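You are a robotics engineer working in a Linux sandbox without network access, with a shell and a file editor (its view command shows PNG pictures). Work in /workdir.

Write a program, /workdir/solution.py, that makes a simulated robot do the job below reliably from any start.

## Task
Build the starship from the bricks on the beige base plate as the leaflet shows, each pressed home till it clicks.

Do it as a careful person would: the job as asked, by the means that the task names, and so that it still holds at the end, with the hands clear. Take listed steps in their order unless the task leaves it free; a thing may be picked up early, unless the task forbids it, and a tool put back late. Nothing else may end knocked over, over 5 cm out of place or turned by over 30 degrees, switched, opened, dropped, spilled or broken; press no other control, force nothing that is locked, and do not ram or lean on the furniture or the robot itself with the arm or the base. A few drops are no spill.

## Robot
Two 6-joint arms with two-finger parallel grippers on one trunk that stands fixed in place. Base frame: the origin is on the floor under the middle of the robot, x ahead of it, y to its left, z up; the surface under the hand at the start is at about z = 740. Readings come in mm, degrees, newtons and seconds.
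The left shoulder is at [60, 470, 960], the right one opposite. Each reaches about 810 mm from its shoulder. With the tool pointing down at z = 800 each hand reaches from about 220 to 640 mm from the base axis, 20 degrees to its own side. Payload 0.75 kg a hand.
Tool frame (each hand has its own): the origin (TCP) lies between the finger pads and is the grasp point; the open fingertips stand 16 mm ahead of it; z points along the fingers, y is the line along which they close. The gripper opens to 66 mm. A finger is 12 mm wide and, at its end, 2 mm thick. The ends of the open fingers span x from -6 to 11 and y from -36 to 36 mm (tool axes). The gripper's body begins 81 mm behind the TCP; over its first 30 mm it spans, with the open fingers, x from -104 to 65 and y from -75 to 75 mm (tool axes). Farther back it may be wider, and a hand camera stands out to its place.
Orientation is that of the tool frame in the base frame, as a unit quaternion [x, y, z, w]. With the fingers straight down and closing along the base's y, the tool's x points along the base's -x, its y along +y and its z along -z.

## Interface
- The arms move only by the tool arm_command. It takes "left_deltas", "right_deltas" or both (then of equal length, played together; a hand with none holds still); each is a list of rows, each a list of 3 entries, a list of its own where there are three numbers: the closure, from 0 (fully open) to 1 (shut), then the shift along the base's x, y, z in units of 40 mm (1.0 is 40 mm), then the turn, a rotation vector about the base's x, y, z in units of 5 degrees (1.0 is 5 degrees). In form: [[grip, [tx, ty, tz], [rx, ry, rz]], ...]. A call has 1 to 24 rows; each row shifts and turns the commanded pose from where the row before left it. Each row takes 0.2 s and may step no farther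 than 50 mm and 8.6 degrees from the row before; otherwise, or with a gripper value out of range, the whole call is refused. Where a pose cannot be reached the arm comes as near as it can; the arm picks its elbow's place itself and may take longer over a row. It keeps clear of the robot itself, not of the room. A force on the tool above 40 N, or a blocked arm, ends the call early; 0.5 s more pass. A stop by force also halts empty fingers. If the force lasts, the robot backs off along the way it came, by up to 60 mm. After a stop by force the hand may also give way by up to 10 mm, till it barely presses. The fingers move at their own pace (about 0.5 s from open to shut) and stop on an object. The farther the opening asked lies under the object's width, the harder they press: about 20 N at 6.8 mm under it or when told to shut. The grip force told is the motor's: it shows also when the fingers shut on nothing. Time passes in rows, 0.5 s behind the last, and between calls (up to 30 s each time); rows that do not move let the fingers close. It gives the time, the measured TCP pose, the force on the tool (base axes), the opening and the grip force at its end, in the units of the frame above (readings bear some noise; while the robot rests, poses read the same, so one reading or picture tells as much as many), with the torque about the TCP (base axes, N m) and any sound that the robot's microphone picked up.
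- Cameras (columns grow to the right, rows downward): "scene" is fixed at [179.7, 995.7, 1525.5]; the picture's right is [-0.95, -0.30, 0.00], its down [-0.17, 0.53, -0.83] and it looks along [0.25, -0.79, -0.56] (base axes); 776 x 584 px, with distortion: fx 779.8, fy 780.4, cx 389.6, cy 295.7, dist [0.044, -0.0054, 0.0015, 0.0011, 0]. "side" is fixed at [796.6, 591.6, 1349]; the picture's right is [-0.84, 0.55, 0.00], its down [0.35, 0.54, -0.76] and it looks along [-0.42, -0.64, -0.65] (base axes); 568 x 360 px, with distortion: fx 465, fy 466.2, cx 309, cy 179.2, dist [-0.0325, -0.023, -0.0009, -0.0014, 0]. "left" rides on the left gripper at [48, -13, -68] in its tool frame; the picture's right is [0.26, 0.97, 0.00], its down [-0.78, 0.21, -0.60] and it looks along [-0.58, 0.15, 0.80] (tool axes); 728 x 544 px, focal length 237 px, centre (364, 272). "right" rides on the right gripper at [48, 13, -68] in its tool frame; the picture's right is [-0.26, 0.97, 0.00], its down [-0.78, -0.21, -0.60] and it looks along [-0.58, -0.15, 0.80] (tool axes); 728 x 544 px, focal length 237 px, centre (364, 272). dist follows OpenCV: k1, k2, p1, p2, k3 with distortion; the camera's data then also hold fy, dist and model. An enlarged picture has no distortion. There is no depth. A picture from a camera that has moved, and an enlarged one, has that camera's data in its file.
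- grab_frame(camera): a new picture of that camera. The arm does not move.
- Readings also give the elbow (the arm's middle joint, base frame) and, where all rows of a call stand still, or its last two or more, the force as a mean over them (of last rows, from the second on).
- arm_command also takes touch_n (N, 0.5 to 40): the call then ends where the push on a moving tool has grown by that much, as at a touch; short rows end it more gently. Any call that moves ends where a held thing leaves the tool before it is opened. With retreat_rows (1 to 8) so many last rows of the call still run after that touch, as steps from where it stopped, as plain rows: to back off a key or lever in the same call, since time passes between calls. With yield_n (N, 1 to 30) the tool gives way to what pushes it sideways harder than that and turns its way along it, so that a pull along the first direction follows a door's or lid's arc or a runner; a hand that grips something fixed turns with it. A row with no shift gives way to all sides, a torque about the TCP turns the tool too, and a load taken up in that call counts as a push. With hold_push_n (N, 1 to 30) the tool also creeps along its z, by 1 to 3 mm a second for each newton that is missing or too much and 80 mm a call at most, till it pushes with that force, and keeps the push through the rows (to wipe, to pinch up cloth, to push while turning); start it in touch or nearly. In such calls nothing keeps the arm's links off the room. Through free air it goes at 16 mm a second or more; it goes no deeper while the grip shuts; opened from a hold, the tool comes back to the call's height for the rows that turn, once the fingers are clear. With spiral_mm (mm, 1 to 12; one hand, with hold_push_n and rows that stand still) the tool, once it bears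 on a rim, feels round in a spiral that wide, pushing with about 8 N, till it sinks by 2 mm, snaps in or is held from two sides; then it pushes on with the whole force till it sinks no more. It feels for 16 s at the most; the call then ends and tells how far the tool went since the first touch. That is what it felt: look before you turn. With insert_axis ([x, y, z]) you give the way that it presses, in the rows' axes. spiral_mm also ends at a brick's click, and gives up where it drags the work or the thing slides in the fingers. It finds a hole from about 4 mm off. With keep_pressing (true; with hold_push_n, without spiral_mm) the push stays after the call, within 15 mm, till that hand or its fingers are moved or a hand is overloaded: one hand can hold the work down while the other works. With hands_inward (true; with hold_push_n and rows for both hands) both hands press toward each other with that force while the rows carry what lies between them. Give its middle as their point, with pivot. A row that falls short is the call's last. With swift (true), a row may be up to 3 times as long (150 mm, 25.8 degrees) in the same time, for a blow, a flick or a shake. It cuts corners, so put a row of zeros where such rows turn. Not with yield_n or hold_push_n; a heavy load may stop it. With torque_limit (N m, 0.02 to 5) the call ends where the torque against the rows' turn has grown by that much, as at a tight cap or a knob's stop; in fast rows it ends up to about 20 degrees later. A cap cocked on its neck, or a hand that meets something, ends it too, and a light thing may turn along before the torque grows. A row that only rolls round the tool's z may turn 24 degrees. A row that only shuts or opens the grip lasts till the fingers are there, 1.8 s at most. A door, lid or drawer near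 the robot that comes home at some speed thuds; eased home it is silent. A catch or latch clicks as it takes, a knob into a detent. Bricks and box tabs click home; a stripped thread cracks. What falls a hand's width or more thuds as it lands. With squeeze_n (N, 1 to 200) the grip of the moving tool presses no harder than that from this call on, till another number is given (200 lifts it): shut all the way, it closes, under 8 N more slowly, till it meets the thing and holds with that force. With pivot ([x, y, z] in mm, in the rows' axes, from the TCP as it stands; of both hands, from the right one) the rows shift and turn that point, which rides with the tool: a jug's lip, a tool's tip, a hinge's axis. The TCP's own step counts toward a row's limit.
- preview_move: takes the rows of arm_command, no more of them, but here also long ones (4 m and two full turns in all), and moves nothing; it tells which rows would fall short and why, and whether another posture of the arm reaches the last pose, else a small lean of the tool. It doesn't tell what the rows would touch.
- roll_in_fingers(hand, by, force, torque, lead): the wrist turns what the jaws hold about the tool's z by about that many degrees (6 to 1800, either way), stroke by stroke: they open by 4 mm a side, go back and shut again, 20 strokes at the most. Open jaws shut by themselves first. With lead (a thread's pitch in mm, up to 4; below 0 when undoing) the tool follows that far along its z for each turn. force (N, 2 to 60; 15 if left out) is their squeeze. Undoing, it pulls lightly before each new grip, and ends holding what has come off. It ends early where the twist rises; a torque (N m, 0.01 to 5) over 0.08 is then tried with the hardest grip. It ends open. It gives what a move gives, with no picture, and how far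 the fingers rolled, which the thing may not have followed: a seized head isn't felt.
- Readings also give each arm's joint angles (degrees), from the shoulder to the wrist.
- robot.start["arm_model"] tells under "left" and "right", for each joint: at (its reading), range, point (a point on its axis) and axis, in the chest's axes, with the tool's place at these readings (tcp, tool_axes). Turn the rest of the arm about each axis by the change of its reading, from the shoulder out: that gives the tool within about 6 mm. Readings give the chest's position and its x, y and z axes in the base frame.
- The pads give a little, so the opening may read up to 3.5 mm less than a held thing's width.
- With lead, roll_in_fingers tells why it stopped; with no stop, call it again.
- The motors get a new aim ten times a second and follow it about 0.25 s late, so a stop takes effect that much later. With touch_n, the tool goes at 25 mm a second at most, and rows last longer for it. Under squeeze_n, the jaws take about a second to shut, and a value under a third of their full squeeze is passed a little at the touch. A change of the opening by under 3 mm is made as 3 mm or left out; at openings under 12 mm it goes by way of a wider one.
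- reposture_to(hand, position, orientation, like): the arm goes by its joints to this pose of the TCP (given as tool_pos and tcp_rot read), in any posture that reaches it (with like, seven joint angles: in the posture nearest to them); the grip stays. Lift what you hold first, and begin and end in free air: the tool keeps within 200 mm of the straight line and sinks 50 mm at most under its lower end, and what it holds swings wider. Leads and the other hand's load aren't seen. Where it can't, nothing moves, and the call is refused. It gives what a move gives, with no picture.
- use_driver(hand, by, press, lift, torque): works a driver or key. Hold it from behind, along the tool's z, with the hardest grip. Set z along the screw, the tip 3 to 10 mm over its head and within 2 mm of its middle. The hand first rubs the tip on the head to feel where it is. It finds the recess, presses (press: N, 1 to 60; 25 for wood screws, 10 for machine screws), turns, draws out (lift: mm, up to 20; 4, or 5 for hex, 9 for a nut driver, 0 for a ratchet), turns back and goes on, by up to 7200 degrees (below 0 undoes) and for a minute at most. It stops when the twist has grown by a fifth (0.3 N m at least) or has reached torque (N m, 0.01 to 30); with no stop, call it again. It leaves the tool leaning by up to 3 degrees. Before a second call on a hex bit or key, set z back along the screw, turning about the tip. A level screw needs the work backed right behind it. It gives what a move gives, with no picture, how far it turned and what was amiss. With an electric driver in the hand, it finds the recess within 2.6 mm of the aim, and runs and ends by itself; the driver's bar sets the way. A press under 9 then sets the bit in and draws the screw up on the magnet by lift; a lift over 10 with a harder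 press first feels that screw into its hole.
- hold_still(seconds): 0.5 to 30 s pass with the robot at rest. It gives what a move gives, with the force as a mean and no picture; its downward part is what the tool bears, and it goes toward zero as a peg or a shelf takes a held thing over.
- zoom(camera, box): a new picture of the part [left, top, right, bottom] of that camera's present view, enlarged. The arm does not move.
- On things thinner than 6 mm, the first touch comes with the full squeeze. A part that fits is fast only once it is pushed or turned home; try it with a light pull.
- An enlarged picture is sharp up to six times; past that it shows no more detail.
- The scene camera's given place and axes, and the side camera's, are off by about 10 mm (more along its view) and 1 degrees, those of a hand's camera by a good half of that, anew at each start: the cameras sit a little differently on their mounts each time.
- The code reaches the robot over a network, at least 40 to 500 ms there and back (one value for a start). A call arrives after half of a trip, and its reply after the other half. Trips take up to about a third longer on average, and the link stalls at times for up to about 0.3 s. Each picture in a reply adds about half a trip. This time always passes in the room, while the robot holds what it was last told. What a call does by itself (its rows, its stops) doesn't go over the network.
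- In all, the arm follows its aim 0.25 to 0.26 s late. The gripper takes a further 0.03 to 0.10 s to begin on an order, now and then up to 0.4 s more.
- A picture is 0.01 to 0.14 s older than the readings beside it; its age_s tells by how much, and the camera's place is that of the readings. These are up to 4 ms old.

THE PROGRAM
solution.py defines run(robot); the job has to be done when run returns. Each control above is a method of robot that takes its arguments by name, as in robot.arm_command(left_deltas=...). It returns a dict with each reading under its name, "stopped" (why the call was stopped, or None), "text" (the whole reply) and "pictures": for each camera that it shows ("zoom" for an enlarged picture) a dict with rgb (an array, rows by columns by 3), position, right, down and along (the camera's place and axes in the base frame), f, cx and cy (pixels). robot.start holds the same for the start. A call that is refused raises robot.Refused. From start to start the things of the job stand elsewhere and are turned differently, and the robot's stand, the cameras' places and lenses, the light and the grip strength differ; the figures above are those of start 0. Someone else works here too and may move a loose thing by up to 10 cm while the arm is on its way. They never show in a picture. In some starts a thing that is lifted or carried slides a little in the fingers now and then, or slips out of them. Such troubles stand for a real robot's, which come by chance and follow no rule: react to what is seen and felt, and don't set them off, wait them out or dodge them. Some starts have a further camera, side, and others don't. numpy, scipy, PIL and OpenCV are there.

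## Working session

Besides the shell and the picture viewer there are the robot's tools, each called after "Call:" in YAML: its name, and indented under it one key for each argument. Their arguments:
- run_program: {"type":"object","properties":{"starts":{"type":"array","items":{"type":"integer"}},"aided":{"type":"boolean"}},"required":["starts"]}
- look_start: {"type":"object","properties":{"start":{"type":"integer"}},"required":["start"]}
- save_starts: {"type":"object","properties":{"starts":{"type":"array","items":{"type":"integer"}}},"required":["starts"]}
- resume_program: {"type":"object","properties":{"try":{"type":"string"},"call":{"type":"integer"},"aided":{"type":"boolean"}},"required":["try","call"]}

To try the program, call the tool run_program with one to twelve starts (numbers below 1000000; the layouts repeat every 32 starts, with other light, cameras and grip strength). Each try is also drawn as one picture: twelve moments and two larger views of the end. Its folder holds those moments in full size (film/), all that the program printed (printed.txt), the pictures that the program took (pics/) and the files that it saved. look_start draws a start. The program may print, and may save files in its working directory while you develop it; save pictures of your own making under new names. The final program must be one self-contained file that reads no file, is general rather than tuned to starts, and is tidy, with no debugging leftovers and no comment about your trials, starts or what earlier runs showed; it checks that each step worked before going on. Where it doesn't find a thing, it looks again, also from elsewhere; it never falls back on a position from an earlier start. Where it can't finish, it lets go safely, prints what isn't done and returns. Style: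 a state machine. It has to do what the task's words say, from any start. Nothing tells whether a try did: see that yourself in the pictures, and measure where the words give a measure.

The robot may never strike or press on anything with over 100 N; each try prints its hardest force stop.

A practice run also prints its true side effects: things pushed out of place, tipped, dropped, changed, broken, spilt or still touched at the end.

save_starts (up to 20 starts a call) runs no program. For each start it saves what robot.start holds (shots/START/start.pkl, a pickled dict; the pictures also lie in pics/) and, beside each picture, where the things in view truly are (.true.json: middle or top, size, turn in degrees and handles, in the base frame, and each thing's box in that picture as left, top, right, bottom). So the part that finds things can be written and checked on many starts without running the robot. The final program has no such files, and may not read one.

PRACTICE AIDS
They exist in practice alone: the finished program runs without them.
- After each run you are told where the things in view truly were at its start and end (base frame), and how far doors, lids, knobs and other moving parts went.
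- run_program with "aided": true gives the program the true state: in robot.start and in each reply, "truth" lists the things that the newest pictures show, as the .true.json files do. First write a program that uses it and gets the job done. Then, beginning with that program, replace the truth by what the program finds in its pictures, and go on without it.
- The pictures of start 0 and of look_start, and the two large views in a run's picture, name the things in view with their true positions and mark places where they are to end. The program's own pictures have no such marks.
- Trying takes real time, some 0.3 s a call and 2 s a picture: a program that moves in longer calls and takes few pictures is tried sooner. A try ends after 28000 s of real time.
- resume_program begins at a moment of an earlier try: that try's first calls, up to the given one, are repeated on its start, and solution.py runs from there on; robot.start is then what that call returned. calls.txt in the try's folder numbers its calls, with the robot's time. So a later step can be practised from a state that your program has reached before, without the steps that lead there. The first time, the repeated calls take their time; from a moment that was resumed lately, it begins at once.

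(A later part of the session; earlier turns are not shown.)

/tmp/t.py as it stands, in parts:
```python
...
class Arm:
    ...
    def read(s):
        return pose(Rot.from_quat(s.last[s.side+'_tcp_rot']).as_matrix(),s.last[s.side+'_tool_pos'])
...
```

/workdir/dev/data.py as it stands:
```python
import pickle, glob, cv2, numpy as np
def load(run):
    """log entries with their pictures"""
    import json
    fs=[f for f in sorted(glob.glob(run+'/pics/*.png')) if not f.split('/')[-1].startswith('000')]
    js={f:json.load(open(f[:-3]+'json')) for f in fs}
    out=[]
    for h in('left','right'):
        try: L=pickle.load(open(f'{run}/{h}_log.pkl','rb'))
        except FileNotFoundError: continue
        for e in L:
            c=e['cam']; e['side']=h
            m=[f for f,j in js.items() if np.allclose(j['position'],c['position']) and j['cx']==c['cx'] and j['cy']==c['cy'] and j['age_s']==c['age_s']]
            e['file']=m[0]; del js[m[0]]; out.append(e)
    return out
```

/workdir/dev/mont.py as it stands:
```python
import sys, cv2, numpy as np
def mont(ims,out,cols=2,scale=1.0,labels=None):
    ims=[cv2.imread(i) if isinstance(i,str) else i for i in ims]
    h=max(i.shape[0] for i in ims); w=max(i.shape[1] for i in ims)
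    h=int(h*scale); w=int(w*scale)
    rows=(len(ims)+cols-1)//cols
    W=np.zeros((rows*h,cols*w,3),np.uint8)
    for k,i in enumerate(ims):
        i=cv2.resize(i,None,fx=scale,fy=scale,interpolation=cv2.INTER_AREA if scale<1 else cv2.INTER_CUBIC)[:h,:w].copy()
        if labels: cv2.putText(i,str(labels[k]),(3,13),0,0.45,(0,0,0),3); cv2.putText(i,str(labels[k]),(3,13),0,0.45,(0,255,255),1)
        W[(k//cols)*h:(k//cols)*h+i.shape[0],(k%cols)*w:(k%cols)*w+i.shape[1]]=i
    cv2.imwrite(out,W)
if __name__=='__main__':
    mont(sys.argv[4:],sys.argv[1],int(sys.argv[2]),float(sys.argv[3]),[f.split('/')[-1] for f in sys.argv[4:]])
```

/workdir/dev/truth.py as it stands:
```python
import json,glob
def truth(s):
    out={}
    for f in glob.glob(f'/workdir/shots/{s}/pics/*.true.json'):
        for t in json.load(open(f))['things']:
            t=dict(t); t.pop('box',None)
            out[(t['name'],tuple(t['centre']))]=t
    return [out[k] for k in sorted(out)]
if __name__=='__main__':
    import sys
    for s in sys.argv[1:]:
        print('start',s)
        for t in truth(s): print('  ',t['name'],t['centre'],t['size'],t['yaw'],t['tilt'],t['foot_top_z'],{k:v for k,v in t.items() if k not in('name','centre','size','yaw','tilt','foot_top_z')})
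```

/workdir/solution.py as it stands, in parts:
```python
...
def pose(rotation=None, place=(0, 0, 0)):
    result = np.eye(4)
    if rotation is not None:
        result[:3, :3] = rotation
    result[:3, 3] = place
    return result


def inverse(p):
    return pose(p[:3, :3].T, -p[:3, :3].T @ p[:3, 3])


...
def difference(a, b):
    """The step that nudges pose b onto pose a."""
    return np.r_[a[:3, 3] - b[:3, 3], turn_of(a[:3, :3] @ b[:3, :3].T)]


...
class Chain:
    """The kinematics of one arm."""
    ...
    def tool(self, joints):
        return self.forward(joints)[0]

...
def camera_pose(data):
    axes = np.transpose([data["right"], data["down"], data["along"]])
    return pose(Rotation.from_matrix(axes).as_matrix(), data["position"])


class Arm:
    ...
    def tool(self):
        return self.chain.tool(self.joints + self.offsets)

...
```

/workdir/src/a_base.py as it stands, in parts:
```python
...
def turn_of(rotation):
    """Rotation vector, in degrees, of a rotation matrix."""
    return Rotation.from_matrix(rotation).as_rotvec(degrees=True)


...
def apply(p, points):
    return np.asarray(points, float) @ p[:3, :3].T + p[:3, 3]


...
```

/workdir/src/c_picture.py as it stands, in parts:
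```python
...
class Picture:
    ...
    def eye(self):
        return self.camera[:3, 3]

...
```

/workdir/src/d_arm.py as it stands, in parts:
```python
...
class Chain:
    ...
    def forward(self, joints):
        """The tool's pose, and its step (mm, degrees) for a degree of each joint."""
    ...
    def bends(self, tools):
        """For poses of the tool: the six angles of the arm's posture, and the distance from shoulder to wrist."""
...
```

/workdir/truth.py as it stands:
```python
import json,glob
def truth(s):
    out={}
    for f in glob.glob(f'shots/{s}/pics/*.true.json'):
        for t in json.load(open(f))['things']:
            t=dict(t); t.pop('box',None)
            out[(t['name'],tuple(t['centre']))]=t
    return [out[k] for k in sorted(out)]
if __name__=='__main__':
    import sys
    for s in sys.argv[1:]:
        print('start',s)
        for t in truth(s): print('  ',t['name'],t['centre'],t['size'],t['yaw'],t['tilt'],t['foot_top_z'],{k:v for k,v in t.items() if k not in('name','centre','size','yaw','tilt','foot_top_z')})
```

```bash
cd /workdir/dev; python3 - <<'E'
from env import *
for r,s in (('015_start13',13),('011_start13',13),('012_start7',7),('015_start6',6)):
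    M=pickle.load(open(f'../runs/{r}/moves.pkl','rb')); P=pickle.load(open(f'../runs/{r}/pics.pkl','rb'))
    st=pickle.load(open(f'../shots/{s}/start.pkl','rb'))
    files={int(os.path.basename(f).split('_')[0]):f for f in glob.glob(f'../runs/{r}/pics/*_zoom.json')}
    print(r,len(files),sorted(files)[:12],[m['n'] for m in M][:12], list(P[0].keys()))
    for side in ('left','right'):
        ch=Chain(st,side); told=pose(Rotation.from_quat(st[side+'_tcp_rot']).as_matrix(),st[side+'_tool_pos'])
        print(side,(inverse(told)@camera_pose(st['pictures'][side]))[:3,3], difference(told,ch.tool(np.array(st[side+'_joint angles'])[Chain.MOVING])))
E
grep -n "def note" -A12 ../runs/015_start13/solution.py | head -30
```

```text
015_start13 129 [3, 7, 11, 14, 18, 22, 25, 29, 34, 37, 41, 45] [46, 48, 49, 51, 53, 55, 62, 64, 71, 73, 80, 82] ['n', 'side', 'focal', 'centre', 'camera', 'tool', 'opening', 'joints', 'offsets', 'mount', 'tag', 'truth']
left [ 47.19 -11.71 -67.24] [-0.48 -0.22 -0.35 -0.05  0.01 -0.07]
right [ 47.19  14.54 -67.34] [-0.34 -0.47 -0.18 -0.09  0.05  0.09]
011_start13 91 [3, 7, 11, 14, 18, 22, 25, 29, 34, 37, 41, 45] [46, 48, 49, 51, 53, 55, 57, 58, 59, 60, 61, 62] ['n', 'side', 'focal', 'centre', 'camera', 'tool', 'opening', 'joints', 'offsets', 'mount', 'tag', 'truth']
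left [ 47.19 -11.71 -67.24] [-0.48 -0.22 -0.35 -0.05  0.01 -0.07]
right [ 47.19  14.54 -67.34] [-0.34 -0.47 -0.18 -0.09  0.05  0.09]
012_start7 48 [3, 7, 11, 14, 18, 22, 25, 29, 34, 37, 41, 45] [46, 48, 49, 51, 53, 55, 57, 58, 59, 60, 61, 73] ['n', 'side', 'focal', 'centre', 'camera', 'tool', 'opening', 'joints', 'offsets', 'mount', 'tag', 'truth']
left [ 47.99 -11.45 -66.98] [ 0.09  0.45 -0.2   0.08 -0.03  0.  ]
right [ 47.72  14.11 -67.47] [-0.2  -0.19 -0.27 -0.06 -0.   -0.05]
015_start6 106 [3, 7, 10, 14, 17, 21, 24, 28, 33, 36, 40, 43] [46, 48, 49, 50, 52, 54, 56, 63, 65, 72, 74, 81] ['n', 'side', 'focal', 'centre', 'camera', 'tool', 'opening', 'joints', 'offsets', 'mount', 'tag', 'truth']
left [ 47.88 -13.75 -67.42] [ 0.47  0.29  0.1  -0.05 -0.03  0.05]
right [ 47.93  11.51 -67.44] [ 0.32 -0.01 -0.46  0.02 -0.07 -0.02]
578:    def note(self, reply):
579-        """Takes over the readings of a reply."""
580-        self.reply = reply
581-        joints = np.array(self.reading("joint angles"))[Chain.MOVING]
582-        tool, rates = self.chain.forward(joints)
583-        told = pose(Rotation.from_quat(self.reading("tcp_rot")).as_matrix(), self.reading("tool_pos"))
584-        self.joints = joints + np.linalg.solve(rates.T @ rates + np.eye(6), rates.T @ difference(told, tool))
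585-        self.opening = self.reading("grip_width")
586-
587-    def reading(self, name):
588-        return self.reply[f"{self.side}_{name}"]
589-
590-    @property
--
892:def note(self, reply):
893-    if reply is not self.robot.start: CALLS[0] += 1
894-    _note(self, reply)
895-    extra = {k: v for k, v in reply.items() if not k.startswith(('left', 'right', 'chest', 'text', 'time', 'truth', 'pictures', 'arm_model')) and v}
896-    if extra: log('   reply', extra)
897-Arm.zoom, Arm.note = zoom, note
898-TAG = ['']
899-MOVES = []
900-_follow = Arm.follow
901-def follow(self, path, **kw):
902-    start, aim0, st = self.joints.copy(), self.aim.copy(), self.slack.state.copy()
903-    r = _follow(self, path, **kw)
904-    MOVES.append(dict(n=CALLS[0], side=self.side, start=start, path=np.array(path), aim0=aim0, aim=self.aim.copy(), end=self.joints.copy(), kw=kw, ok=r, slack=st,
```

```bash
cd /workdir/dev; python3 - <<'E'
from env import *
for r,s in (('015_start13',13),('011_start13',13),('012_start7',7),('015_start6',6),('015_start0',0)):
    M=pickle.load(open(f'../runs/{r}/moves.pkl','rb')); P=pickle.load(open(f'../runs/{r}/pics.pkl','rb'))
    st=pickle.load(open(f'../shots/{s}/start.pkl','rb'))
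    files={int(os.path.basename(f).split('_')[0]):f for f in glob.glob(f'../runs/{r}/pics/*_zoom.json')}
    calls=open(f'../runs/{r}/calls.txt').read().split('\n')
    pn={p['n']:p for p in P}; order=sorted(files); fn={p['n']:files[k] for p,k in zip(P,order)}
    print(r); k=0
    for m in M:
        if m['n']+1 in pn:
            side=m['side']; ch=Chain(st,side); told=pose(Rotation.from_quat(st[side+'_tcp_rot']).as_matrix(),st[side+'_tool_pos'])
            mount=inverse(told)@camera_pose(st['pictures'][side])
            c=json.load(open(fn[m['n']+1])); T=camera_pose(c)@inverse(mount)
            k+=1
            if k%4==0: print(m['n'],side,m['end'].round(),difference(T,ch.tool(m['end'])), 'elbow',np.array(m['elbow']))
E
```

```text
015_start13
71 right [ 42.  58.  46.   8.  65. -36.] [ 2.15  0.77 -0.03  0.02  0.05  0.06] elbow [ 272.2 -277.8 1068.9]
107 right [ 42.  59.  45.   8.  64. -36.] [ 1.91  0.1  -0.17 -0.09  0.15  0.1 ] elbow [ 274.  -277.  1063.1]
137 right [ 45.  61.  40.   7.  70. -33.] [ 2.63  0.88  0.06  0.02 -0.04  0.09] elbow [ 267.  -263.9 1052. ]
173 right [ 43.  69.  28.  10.  74. -34.] [ 2.29  0.5  -0.26  0.    0.02  0.03] elbow [ 278.  -262.9 1014. ]
204 right [ 45.  57.  48.  12.  62. -37.] [2.27 0.32 0.12 0.01 0.03 0.08] elbow [ 260.  -269.1 1074. ]
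240 right [ 46.  52.  59.   9.  57. -35.] [ 2.36  0.53  0.22  0.02 -0.01  0.06] elbow [ 249.8 -275.9 1100.1]
272 right [ 51.  18. 124.  -9.  37.  80.] [-0.63 -0.09  0.06 -0.01 -0.01  0.06] elbow [ 151.9 -354.9 1227.9]
307 right [ 41.  70.  23.   2.  85. -35.] [ 2.23  0.86  0.19 -0.01  0.01  0.05] elbow [ 288.8 -272.  1007.1]
346 right [ 40.  69.  14.   1.  93. -36.] [ 2.29  0.61  0.13  0.02 -0.    0.05] elbow [ 290.  -273.8 1009.9]
377 right [ 41.  52.  57.  12.  63. -41.] [ 2.53  0.87  0.76  0.1  -0.12  0.06] elbow [ 267.1 -293.  1098.9]
413 right [ 35.  59.  44.  23.  76. -52.] [ 2.99  1.11  0.26  0.05 -0.07  0.06] elbow [ 295.9 -305.  1063.9]
011_start13
68 right [ 42.  62.  43.  -1.  76. -33.] [ 2.36  0.97  0.    0.03 -0.02  0.08] elbow [ 278.9 -275.  1049.1]
98 right [ 42.  63.  41.  -2.  78. -33.] [2.46 0.55 0.01 0.03 0.03 0.04] elbow [ 279.2 -274.1 1044.2]
125 right [ 41.  14. 130.  -1.  36.  92.] [-1.42  0.65  0.03 -0.04 -0.    0.09] elbow [ 159.  -383.8 1235.9]
158 right [ 44.  57.  47.  -1.  79. -31.] [ 2.44  0.69  0.27  0.03 -0.01  0.04] elbow [ 264.1 -273.  1075.1]
186 right [ 46.  53.  59.  -1.  67. -29.] [ 2.39  0.92 -0.21  0.01  0.02  0.05] elbow [ 251.  -270.2 1089.9]
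224 right [ 47.  55.  58.  -2.  68. -28.] [ 2.25  0.67  0.19 -0.01  0.03  0.05] elbow [ 252.  -267.1 1085. ]
259 right [ 57.  17. 127. -27.  36. 101.] [-0.38 -0.32 -0.06 -0.03 -0.01  0.09] elbow [ 138.1 -348.  1229. ]
280 right [ 41.  65.  38.   9.  68. -39.] [ 2.52  0.62 -0.38 -0.04 -0.02  0.06] elbow [ 286.  -277.1 1034. ]
308 right [ 41.  65.  34.   9.  71. -38.] [ 2.06  0.66 -0.2  -0.01  0.06  0.01] elbow [ 286.2 -276.  1032. ]
012_start7
74 right [48. 61. 43. -4. 70. 46.] [-0.03 -0.28 -0.15 -0.04 -0.11 -0.03] elbow [ 253.8 -252.  1053.1]
143 right [ 49.  49.  70. -11.  38.  54.] [ 0.12 -0.28 -0.25 -0.01 -0.1  -0.06] elbow [ 233.9 -269.  1111. ]
015_start6
72 right [46. 49. 62. -2. 66. 49.] [ 0.16 -0.19 -0.06  0.05 -0.04  0.03] elbow [ 244.  -277.9 1111. ]
121 right [45. 48. 62. -2. 64. 48.] [-0.21 -0.04  0.05  0.08 -0.02  0.07] elbow [ 245.9 -283.1 1115.2]
154 right [48. 57. 47. -1. 72. 49.] [-0.11  0.    0.14  0.07 -0.   -0.02] elbow [ 249.9 -260.  1075.9]
197 right [ 53.  58.  44. -10.  70.  58.] [-0.05 -0.39  0.05 -0.03 -0.02  0.01] elbow [ 231.1 -241.1 1069. ]
233 right [ 54.  50.  52. -29.  69.  63.] [-0.08 -0.08 -0.17  0.05 -0.06 -0.01] elbow [ 217.1 -253.  1108. ]
265 right [ 20.  23. 111.   2.  46. -25.] [-1.05 -0.32  0.08  0.09  0.   -0.01] elbow [ 221.1 -412.  1213.1]
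302 right [ 67.  70.  29. -32. 108.  76.] [-0.13 -0.2  -0.54 -0.01 -0.    0.01] elbow [ 178.8 -191.9 1007. ]
347 right [ 48.  70.  33.  -1.  33. -25.] [-1.71 -0.31 -0.03  0.15  0.15  0.01] elbow [ 261.9 -244.9 1006.1]
015_start0
74 left [45. 61. 38. -1. 84. 16.] [ 0.08 -0.3  -0.06 -0.01  0.07  0.07] elbow [ 265.9  264.  1050.9]
110 left [45. 59. 43. -0. 80. 15.] [ 0.08 -0.33  1.07  0.01 -0.03 -0.05] elbow [ 265.   268.1 1064. ]
141 left [42. 57. 46. -1. 79. 13.] [-0.35 -0.19  0.14  0.03  0.1   0.05] elbow [ 272.2  280.  1073. ]
177 left [42. 56. 48. -1. 78. 12.] [-0.05 -0.7   0.44 -0.01  0.01  0.17] elbow [ 270.7  281.  1075.8]
214 left [38. 55. 49.  0. 79.  9.] [-0.26 -0.31 -0.02  0.04  0.08 -0.01] elbow [ 280.   297.1 1084.9]
259 left [42. 50. 58.  2. 76.  8.] [-0.02 -0.38  0.44  0.03  0.05  0.01] elbow [ 259.1  288.9 1106.1]
289 left [ 50.  43.  73.  -2.  66. 107.] [-0.95  0.98  0.36  0.05  0.06 -0.01] elbow [ 219.   279.  1138.9]
325 left [ 50.  43.  74.  -0.  64. 106.] [-0.95  0.99  0.23  0.02  0.09  0.05] elbow [ 219.   280.8 1139.9]
356 left [47. 42. 76. -1. 64. 14.] [-0.02 -0.29  0.16  0.02  0.07 -0.  ] elbow [ 227.1  291.9 1145.1]
405 left [47. 42. 75. -0. 64. 14.] [-0.36 -0.61  0.19  0.02  0.09 -0.01] elbow [ 225.   290.  1142.9]
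```

```bash
cd /workdir/dev; python3 - <<'E'
from env import *
for r,s in (('015_start13',13),('011_start13',13),('015_start6',6),('011_start6',6),('015_start0',0),('011_start0',0)):
    M=pickle.load(open(f'../runs/{r}/moves.pkl','rb')); P=pickle.load(open(f'../runs/{r}/pics.pkl','rb'))
    st=pickle.load(open(f'../shots/{s}/start.pkl','rb'))
    files={int(os.path.basename(f).split('_')[0]):f for f in glob.glob(f'../runs/{r}/pics/*_zoom.json')}
    pn={p['n']:p for p in P}; order=sorted(files); fn={p['n']:files[k] for p,k in zip(P,order)}
    A=[];b=[];rot=[]
    for m in M:
        if m['n']+1 in pn and m['kw'].get('pause',2)>=1:
            side=m['side']; ch=Chain(st,side); T=ch.tool(m['end']); C=camera_pose(json.load(open(fn[m['n']+1])))
            A.append(np.c_[T[:3,:3],np.eye(3)[:,:2]]); b.append(C[:3,3]-T[:3,3]); rot.append(turn_of(T[:3,:3].T@C[:3,:3]))
    if not A: continue
    A=np.vstack(A);b=np.concatenate(b); x=np.linalg.lstsq(A,b,rcond=None)[0]
    print(r,side,len(b)//3,'m',x[:3],'e',x[3:],'res',(A@x-b).reshape(-1,3).std(0),'rot sd',np.std(rot,0))
    for side in ('left','right'):
        told=pose(Rotation.from_quat(st[side+'_tcp_rot']).as_matrix(),st[side+'_tool_pos'])
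        print('   start',side,camera_pose(st['pictures'][side])[:3,3]-apply(told,[48,-13 if side=='left' else 13,-68]))
print(json.load(open(fn[max(fn)])))
E
cat data.py | head -20; grep -n "zoom" common1.py exp1.py | cut -c1-220 | head
```

```text
015_start13 right 15 m [ 47.75  12.55 -67.4 ] e [0.58 1.53] res [0.08 0.15 0.2 ] rot sd [0.02 0.04 0.04]
   start left [ 0.81  1.29 -0.75]
   start right [ 0.8   1.53 -0.69]
011_start13 right 38 m [ 47.53  12.5  -67.31] e [0.43 1.52] res [0.16 0.17 0.21] rot sd [0.03 0.04 0.04]
   start left [ 0.81  1.29 -0.75]
   start right [ 0.8   1.53 -0.69]
015_start6 right 12 m [ 47.59  12.67 -67.44] e [-0.53 -1.31] res [0.16 0.15 0.16] rot sd [0.03 0.03 0.06]
   start left [ 0.11 -0.74 -0.59]
   start right [ 0.07 -1.49 -0.54]
011_start6 right 38 m [ 47.6   12.65 -67.45] e [-0.48 -1.31] res [0.15 0.16 0.16] rot sd [0.03 0.03 0.04]
   start left [ 0.11 -0.74 -0.59]
   start right [ 0.07 -1.49 -0.54]
015_start0 left 15 m [ 47.52 -12.55 -67.25] e [-1.12 -0.18] res [0.11 0.1  0.12] rot sd [0.04 0.03 0.02]
   start left [-0.49  0.09 -1.04]
   start right [-1.04 -0.33 -0.61]
011_start0 left 26 m [ 47.59 -12.6  -67.16] e [-0.99 -0.15] res [0.14 0.15 0.15] rot sd [0.03 0.03 0.03]
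   start left [-0.49  0.09 -1.04]
   start right [-1.04 -0.33 -0.61]
{'position': [310.5, 201.9, 854.2], 'right': [0.982, -0.1866, -0.0261], 'down': [-0.1381, -0.8069, 0.5742], 'along': [-0.1282, -0.5604, -0.8183], 'f': 763.6, 'cx': 331.8, 'cy': 486.1, 'age_s': 0.088}
import pickle, glob, cv2, numpy as np
def load(run):
    """log entries with their pictures"""
    import json
    fs=[f for f in sorted(glob.glob(run+'/pics/*.png')) if not f.split('/')[-1].startswith('000')]
    js={f:json.load(open(f[:-3]+'json')) for f in fs}
    out=[]
    for h in('left','right'):
        try: L=pickle.load(open(f'{run}/{h}_log.pkl','rb'))
        except FileNotFoundError: continue
        for e in L:
            c=e['cam']; e['side']=h
            m=[f for f,j in js.items() if np.allclose(j['position'],c['position']) and j['cx']==c['cx'] and j['cy']==c['cy'] and j['age_s']==c['age_s']]
            e['file']=m[0]; del js[m[0]]; out.append(e)
    return out
common1.py:20:        TAG[0] = 'over'; g = spot_plate(a.zoom([0, 0, 728, 544]))
exp1.py:20:        TAG[0] = 'over'; g = spot_plate(a.zoom([0, 0, 728, 544]))
```

```bash
cd /workdir/dev; python3 - <<'E'
from env import *
for r,s in (('015_start13',13),('011_start13',13),('015_start6',6),('011_start6',6),('015_start0',0),('011_start0',0),('012_start7',7),('012_start6',6),('012_start0',0)):
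    M=pickle.load(open(f'../runs/{r}/moves.pkl','rb')); st=pickle.load(open(f'../shots/{s}/start.pkl','rb'))
    rows=[]
    for m in M:
        if not m['ok'] or m['kw'].get('learn',True) is False or m['kw'].get('pause',2)<1: continue
        ch=Chain(st,m['side']); path=np.vstack([m['start'],m['path']]); d=np.sign((path[-1]-path[-2]).round(2)); trav=np.abs(m['end']-m['start'])
        T,R=ch.forward(m['end']); wrist=apply(T,ch.wrist); h=lambda p:np.linalg.norm(p[:2]-ch.shoulder[:2])/300
        rows.append((m['aim']-m['end'],d,trav,h(np.array(m['elbow'])),h(wrist),h(T[:3,3]),T[2,3],m['side']))
    print(r,len(rows))
    for k in (1,2,4):
        S=[x for x in rows if x[2][k]>0.5 and x[1][k]!=0 and x[6]>778]
        if len(S)<12: continue
        y=np.array([x[0][k] for x in S]); d=np.array([x[1][k] for x in S]); e,w,t=(np.array([x[j] for x in S]) for j in (3,4,5))
        out=''
        feats={1:[w+0.5*e+0.2*t],2:[w-e+0.25*(t-e)],4:[t-w]}[k]
        for name,A in (('const',np.c_[np.ones_like(d),d]),('grav',np.c_[np.ones_like(d),d,feats[0]-0]),('all',np.c_[np.ones_like(d),d,e,w,t])):
            x=np.linalg.lstsq(A,y,rcond=None)[0]; out+=' | %s %s sd %.2f'%(name,x,np.sqrt(((A@x-y)**2).sum()/(len(y)-A.shape[1])))
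        print('  J%d n=%d'%(k+1,len(S)),'f %.2f..%.2f'%(feats[0].min(),feats[0].max()),out)
E
```

```text
015_start13 64
  J2 n=45 f 1.40..2.92  | const [-0.7   0.48] sd 1.33 | grav [-1.45  0.49  0.29] sd 1.34 | all [ -1.87   0.47   5.74  17.08 -18.4 ] sd 1.08
  J3 n=50 f 0.71..1.26  | const [-0.75  0.39] sd 0.76 | grav [ 0.56  0.41 -1.11] sd 0.75 | all [ 0.72  0.4  -1.6  -6.95  6.61] sd 0.70
  J5 n=51 f -0.03..0.16  | const [0.01 0.39] sd 1.13 | grav [-0.67  0.53  9.05] sd 1.05 | all [  3.13   0.59   6.19 -17.28  12.05] sd 1.02
011_start13 127
  J2 n=14 f 1.36..2.86  | const [-1.04  0.66] sd 0.37 | grav [ 0.17  0.8  -0.55] sd 0.22 | all [-1.34  1.09 -6.32  4.85 -1.84] sd 0.13
  J3 n=16 f 0.73..1.26  | const [-0.44  0.36] sd 0.49 | grav [-0.01  0.38 -0.4 ] sd 0.50 | all [ 0.18  0.32  1.11 -3.62  2.71] sd 0.51
  J5 n=16 f -0.03..0.12  | const [-0.15  0.24] sd 0.32 | grav [-0.12  0.22 -1.87] sd 0.31 | all [-0.4   0.1  -2.12  2.95 -1.82] sd 0.33
015_start6 53
  J2 n=36 f 1.80..2.89  | const [-0.61  1.55] sd 3.79 | grav [-4.23  1.42  1.43] sd 3.81 | all [ 12.84   0.04  60.06 -33.8   -2.32] sd 3.64
  J3 n=26 f 0.90..1.27  | const [-0.57  0.52] sd 1.33 | grav [-1.53  0.53  0.83] sd 1.36 | all [-1.91  0.42 -5.37 -0.88  4.16] sd 1.35
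  J5 n=36 f -0.25..0.16  | const [4.43 4.54] sd 9.18 | grav [4.42 4.73 5.16] sd 9.31 | all [ 34.25   5.28 132.14 -85.22   4.95] sd 8.16
011_start6 106
  J2 n=16 f 1.96..2.84  | const [-1.13  0.91] sd 0.22 | grav [-0.38  0.94 -0.3 ] sd 0.22 | all [ -3.05   1.24 -10.96   5.85   0.41] sd 0.16
  J3 n=16 f 0.94..1.25  | const [-0.68  0.26] sd 0.40 | grav [ 1.41  0.26 -1.81] sd 0.38 | all [ 1.8   0.26  2.88 -0.13 -2.64] sd 0.41
  J5 n=16 f -0.01..0.05  | const [0.09 0.05] sd 0.30 | grav [ 0.1   0.05 -1.54] sd 0.31 | all [-2.68 -0.18 -8.95  6.06 -0.25] sd 0.30
015_start0 68
  J2 n=36 f 1.90..2.81  | const [-0.98  0.73] sd 0.20 | grav [-0.81  0.74 -0.07] sd 0.20 | all [-1.97  0.87 -4.73  4.08 -1.31] sd 0.18
  J3 n=37 f 0.89..1.24  | const [-0.73  0.32] sd 0.45 | grav [ 1.35  0.35 -1.86] sd 0.42 | all [ 0.95  0.38 -0.25 -0.14 -0.72] sd 0.42
  J5 n=44 f -0.04..0.02  | const [0.14 0.16] sd 0.35 | grav [0.27 0.15 6.05] sd 0.35 | all [ 1.06  0.29  5.35 -7.93  4.94] sd 0.34
011_start0 104
  J2 n=17 f 1.87..2.87  | const [-0.53  1.49] sd 1.64 | grav [-2.37  1.41  0.77] sd 1.67 | all [-10.84   1.99 -21.47  23.63  -7.48] sd 1.63
  J3 n=15 f 0.87..1.29  | const [-0.29  0.45] sd 0.88 | grav [-0.94  0.46  0.59] sd 0.92 | all [-1.64  0.46 -1.41  3.17 -1.7 ] sd 1.00
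  J5 n=22 f -0.06..0.17  | const [-0.18  0.04] sd 0.38 | grav [-0.18  0.04  0.15] sd 0.39 | all [ 0.14  0.   -2.27  0.13  0.77] sd 0.38
012_start7 27
012_start6 27
012_start0 31
```

```bash
cd /workdir; cat src/e_finding.py | sed -n '1,140p'; sed -n '283,312p' src/f_chart.py
```

```text
# ---------------------------------------------------------------------------
# Finding the plate and the bricks
# ---------------------------------------------------------------------------

TABLE_Z, BOARD_Z = 740.0, 749.0
PLATE_Z = BOARD_Z + PLATE_THICKNESS
PLATE_CORNERS = box_corners((-62, -62, 0), (62, 62, 10))


def levelled(plate):
    return pose(turn(Z * heading_of(plate[:3, 0])), (*plate[:2, 3], PLATE_Z))


def from_above(picture, low, high, height, scale):
    """A map of the part of a level plane between two corners; columns run along x and rows along y."""
    size = tuple(int(n) for n in np.subtract(high, low) * scale)
    eye = np.r_[low, height - 1000.0]
    flat = Picture(np.zeros((size[1], size[0], 3), np.float32), 1000.0 * scale, (0, 0), pose(None, eye))
    grid = flat.on_level(np.dstack(np.meshgrid(np.arange(size[0]), np.arange(size[1]))), height)
    pixels = np.float32(picture.project(grid))
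    flat.rgb = cv2.remap(np.float32(picture.rgb), pixels, None, cv2.INTER_LINEAR, borderMode=cv2.BORDER_REPLICATE)
    flat.free = cv2.remap(picture.free, pixels, None, cv2.INTER_NEAREST)
    return flat


def disc(diameter):
    return cv2.getStructuringElement(cv2.MORPH_ELLIPSE, (int(diameter) | 1,) * 2)


def is_green(rgb):
    return (rgb[..., 1] > 1.12 * rgb[..., 0] + 3) & (rgb[..., 1] > rgb[..., 2])


def spot_plate(picture):
    """The plate's rough pose, as the large bright patch on the green board; None if there is none."""
    flat = from_above(picture, (200, -500), (800, 500), PLATE_Z, 1.0)
    smooth = cv2.GaussianBlur(flat.rgb, (0, 0), 1.5)
    red, green, blue = cv2.split(smooth)
    board = cv2.morphologyEx(flat.free & is_green(smooth), cv2.MORPH_OPEN, disc(9))
    if not board.any():
        return None
    within = cv2.fillConvexPoly(np.zeros_like(board), cv2.convexHull(cv2.findNonZero(board)), 1)
    patch = within & flat.free & np.uint8((red > 0.9 * green) & (red > 1.1 * blue) & (red > 90))
    patch = cv2.morphologyEx(cv2.morphologyEx(patch, cv2.MORPH_CLOSE, disc(5)), cv2.MORPH_OPEN, disc(35))
    outlines = cv2.findContours(patch, cv2.RETR_EXTERNAL, cv2.CHAIN_APPROX_NONE)[0]
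    for outline in sorted(outlines, key=lambda o: abs(cv2.contourArea(o) - 4 * PLATE_HALF ** 2))[:1]:
        middle, sides, angle = cv2.minAreaRect(outline)
        if 80 < min(sides) and max(sides) < 150:
            return pose(turn(Z * angle), flat.on_level(middle, PLATE_Z))
    return None


def swung(view, where, shift):
    """The pose swung about the eye, so that it moves by so many pixels in the view."""
    rotation = turn_onto(view.ray(view.centre), view.ray(view.centre + shift))
    return pose(rotation, view.eye - rotation @ view.eye) @ where


def track_plate(picture, parts, guess, swing=7.5):
    """Finds the plate by the grid of its studs, after it has slid by less than half a stud."""
    scale = 2.5
    view = picture.overhead(guess, 68, scale)
    maps = EdgeMaps(view, 1, int(PITCH / 2 * scale) + 1, toll=0.15)
    points, tangents, weights, detail, owner = visible_edges(view.unmasked(), parts, guess)
    points, tangents, weights = (column[detail & (owner == 0)] for column in (points, tangents, weights))
    grids = []
    for yaw in np.arange(-swing, swing + 0.1, 1.5):
        turned = guess @ pose(turn(Z * yaw))
        score, shift = maps.best_shift(apply(turned, points), tangents @ turned[:3, :3].T, weights)
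        grids.append((score, guess @ pose(turn(Z * yaw), (shift[0] / scale, -shift[1] / scale, 0))))
    grids.sort(key=lambda grid: -grid[0])
    best = Fit(guess)
    for _, where in grids[:3]:
        fit = fit_pose(picture, parts, where, [2] * 3 + [1.5] * 3, [1.0, 0.8, 0.8, 0.6, 0.4])
        best = max(best, fit, key=lambda fit: fit.share)
        if best.share > 0.75:
            break
    return best


def count_studs(picture, parts, fit, guess, doubt=0.03):
    """Moves a fit by whole studs to where the plate's edges, and the guess, agree best with it."""
    fits = {(0, 0): fit}

    def worth(move):
        if move not in fits:
            fits[move] = rate_pose(picture, parts, fit.pose @ pose(None, (PITCH * move[0], PITCH * move[1], 0)))
        return fits[move].score - doubt * np.square(difference(fits[move].pose, guess)[:2]).sum()

    move = (0, 0)
    for _ in range(5):
        move = max([(move[0] + a, move[1] + b) for a, b in ((0, 0), (1, 0), (-1, 0), (0, 1), (0, -1))], key=worth)
    return fit_pose(picture, parts, fits[move].pose, [2] * 3 + [1.5] * 3, [0.6, 0.4])


def search_plate(picture, parts, guess, reach):
    """Finds the plate by its outline, within so many mm and about a third as many degrees of a guess."""
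    scale = min(1.6, 70 / reach)
    view = picture.aimed(guess[:3, 3], 85 + reach, scale)
    maps, found = EdgeMaps(view, 3, int(reach * scale)), []
    for yaw, lift in itertools.product(np.arange(-int(reach / 8), int(reach / 8) + 1) * 2.5, (-0.3, 0, 0.3)):
        where = nudged(guess, np.r_[lift * reach * unit(view.eye - guess[:3, 3]), 0, 0, yaw])
        points, tangents, weights, _, _ = visible_edges(view.unmasked(), parts, where, details=False)
        score, shift = maps.best_shift(apply(where, points), tangents @ where[:3, :3].T, weights)
        found.append((score, swung(view, where, shift)))
    best, loose = Fit(guess), [20] * 3 + [4] * 3
    for _, where in sorted(found, key=lambda entry: -entry[0])[:3]:
        where = fit_pose(picture, parts, where, loose, [4, 2.5, 1.5], details=False).pose
        fit = fit_pose(picture, parts, where, loose, [2.5, 1.5, 1.0, 0.6, 0.4])
        if fit.share < 0.7:
            fit = max(fit, track_plate(picture, parts, where, 3.0), key=lambda f: f.score)
        best = max(best, count_studs(picture, parts, fit, where), key=lambda f: f.score)
        if best.share > 0.6 and best.outline > 0.7:
            break
    return best


def resting_downs(shape):
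    """The directions, in a brick's frame, that point down when it rests on a level surface; upright first."""
    downs = [-Z, Z, Y]
    if shape.form == "slope":
        downs += [-Y, -X, unit((HEIGHT - LIP + 0.6, 0, (shape.length - 1) * PITCH))]
    elif shape.length > 2:
        downs.append(X)
    return downs


def nearest_down(shape, down):
    """The way of resting that is nearest to a direction in the brick's frame."""
    downs = [d * sign for d in resting_downs(shape) for sign in ([1] if shape.form == "slope" else [1, -1])]
    if shape.form == "round":
        downs.append(unit(down * (1, 1, 0)))
    elif shape.symmetry == 4:
        downs += [X, -X]
    return max(downs, key=lambda d: d @ down)


def roll_out(shape, downs):
    """What points down, in its own frame, once a brick that is let go with these pointing down has come to rest."""
    def neighbours(self, brick):
        return [other for other in self.bricks if other is not brick
                and np.linalg.norm(other.pose[:3, 3] - brick.pose[:3, 3]) < other.shape.high[0] + brick.shape.high[0] + 25]

    def away_from_neighbour(self, part):
        """The direction on the plate away from the built part that a part abuts; zero if there is none."""
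        own = apply(part.cell, part.shape.corners)
        for other in self.built:
            corners = apply(other.cell, other.shape.corners)
            gaps = np.maximum(own.min(0) - corners.max(0), corners.min(0) - own.max(0))
            if gaps[:2].max() < 1 and np.sort(gaps)[1] < -1 and gaps[2] < -1:
                return (gaps > 0) * np.sign(part.cell[:3, 3] - other.cell[:3, 3])
        return np.zeros(3)

    def strays(self, picture):
        """The spots where something lies on the plate that isn't built there."""
        view = picture.overhead(self.plate, 60, 2.0)
        bare = view.covered([apply(self.plate, PLATE.corners)], -4) & (view.free > 0)
        bare &= ~view.covered([apply(self.plate @ where, shape.extremes) for shape, where in self.parts()[1:]], 3)
        smooth = cv2.GaussianBlur(view.rgb, (0, 0), 3.0)
        brightness = smooth.sum(2) + 1
        hue = smooth / brightness[..., None]
        odd = ((np.abs(hue - np.median(hue[bare], axis=0)).max(2) > 0.04) | (brightness < 0.45 * np.median(brightness[bare])))
        middles = cv2.connectedComponentsWithStats(cv2.morphologyEx(np.uint8(odd & bare), cv2.MORPH_OPEN, disc(11)))[3]
        return [view.on_level(middle, self.plate[2, 3] + 6) for middle in middles[1:]]

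    def free_spots(self):
        """Places where a brick can be put down, and how much level room (mm) there is around each."""
        free = np.uint8(~(self.taken() | self.clutter | self.rim))
        room = cv2.distanceTransform(free, cv2.DIST_L2, 3)[::18, ::18] / Chart.SCALE
```

```bash
cd /workdir/dev; python3 - <<'E'
from env import *
st=pickle.load(open('../shots/7/start.pkl','rb')); ch=Chain(st,'right'); print(ch.upper,ch.fore,ch.wrist)
for j3 in (2,10,15,20,25,30,35,40,50,60,90):
    j=np.array([48,55,j3,0,65,46.]); print(j3, ch.bends(ch.tool(j))[1].round(1))
E
```

```text
305.87244254962496 300.05271930710046 [  -0.15    0.06 -199.72]
2 604.0
10 605.9
15 605.6
20 604.2
25 601.6
30 597.8
35 592.9
40 586.9
50 571.6
60 551.9
90 468.3
```

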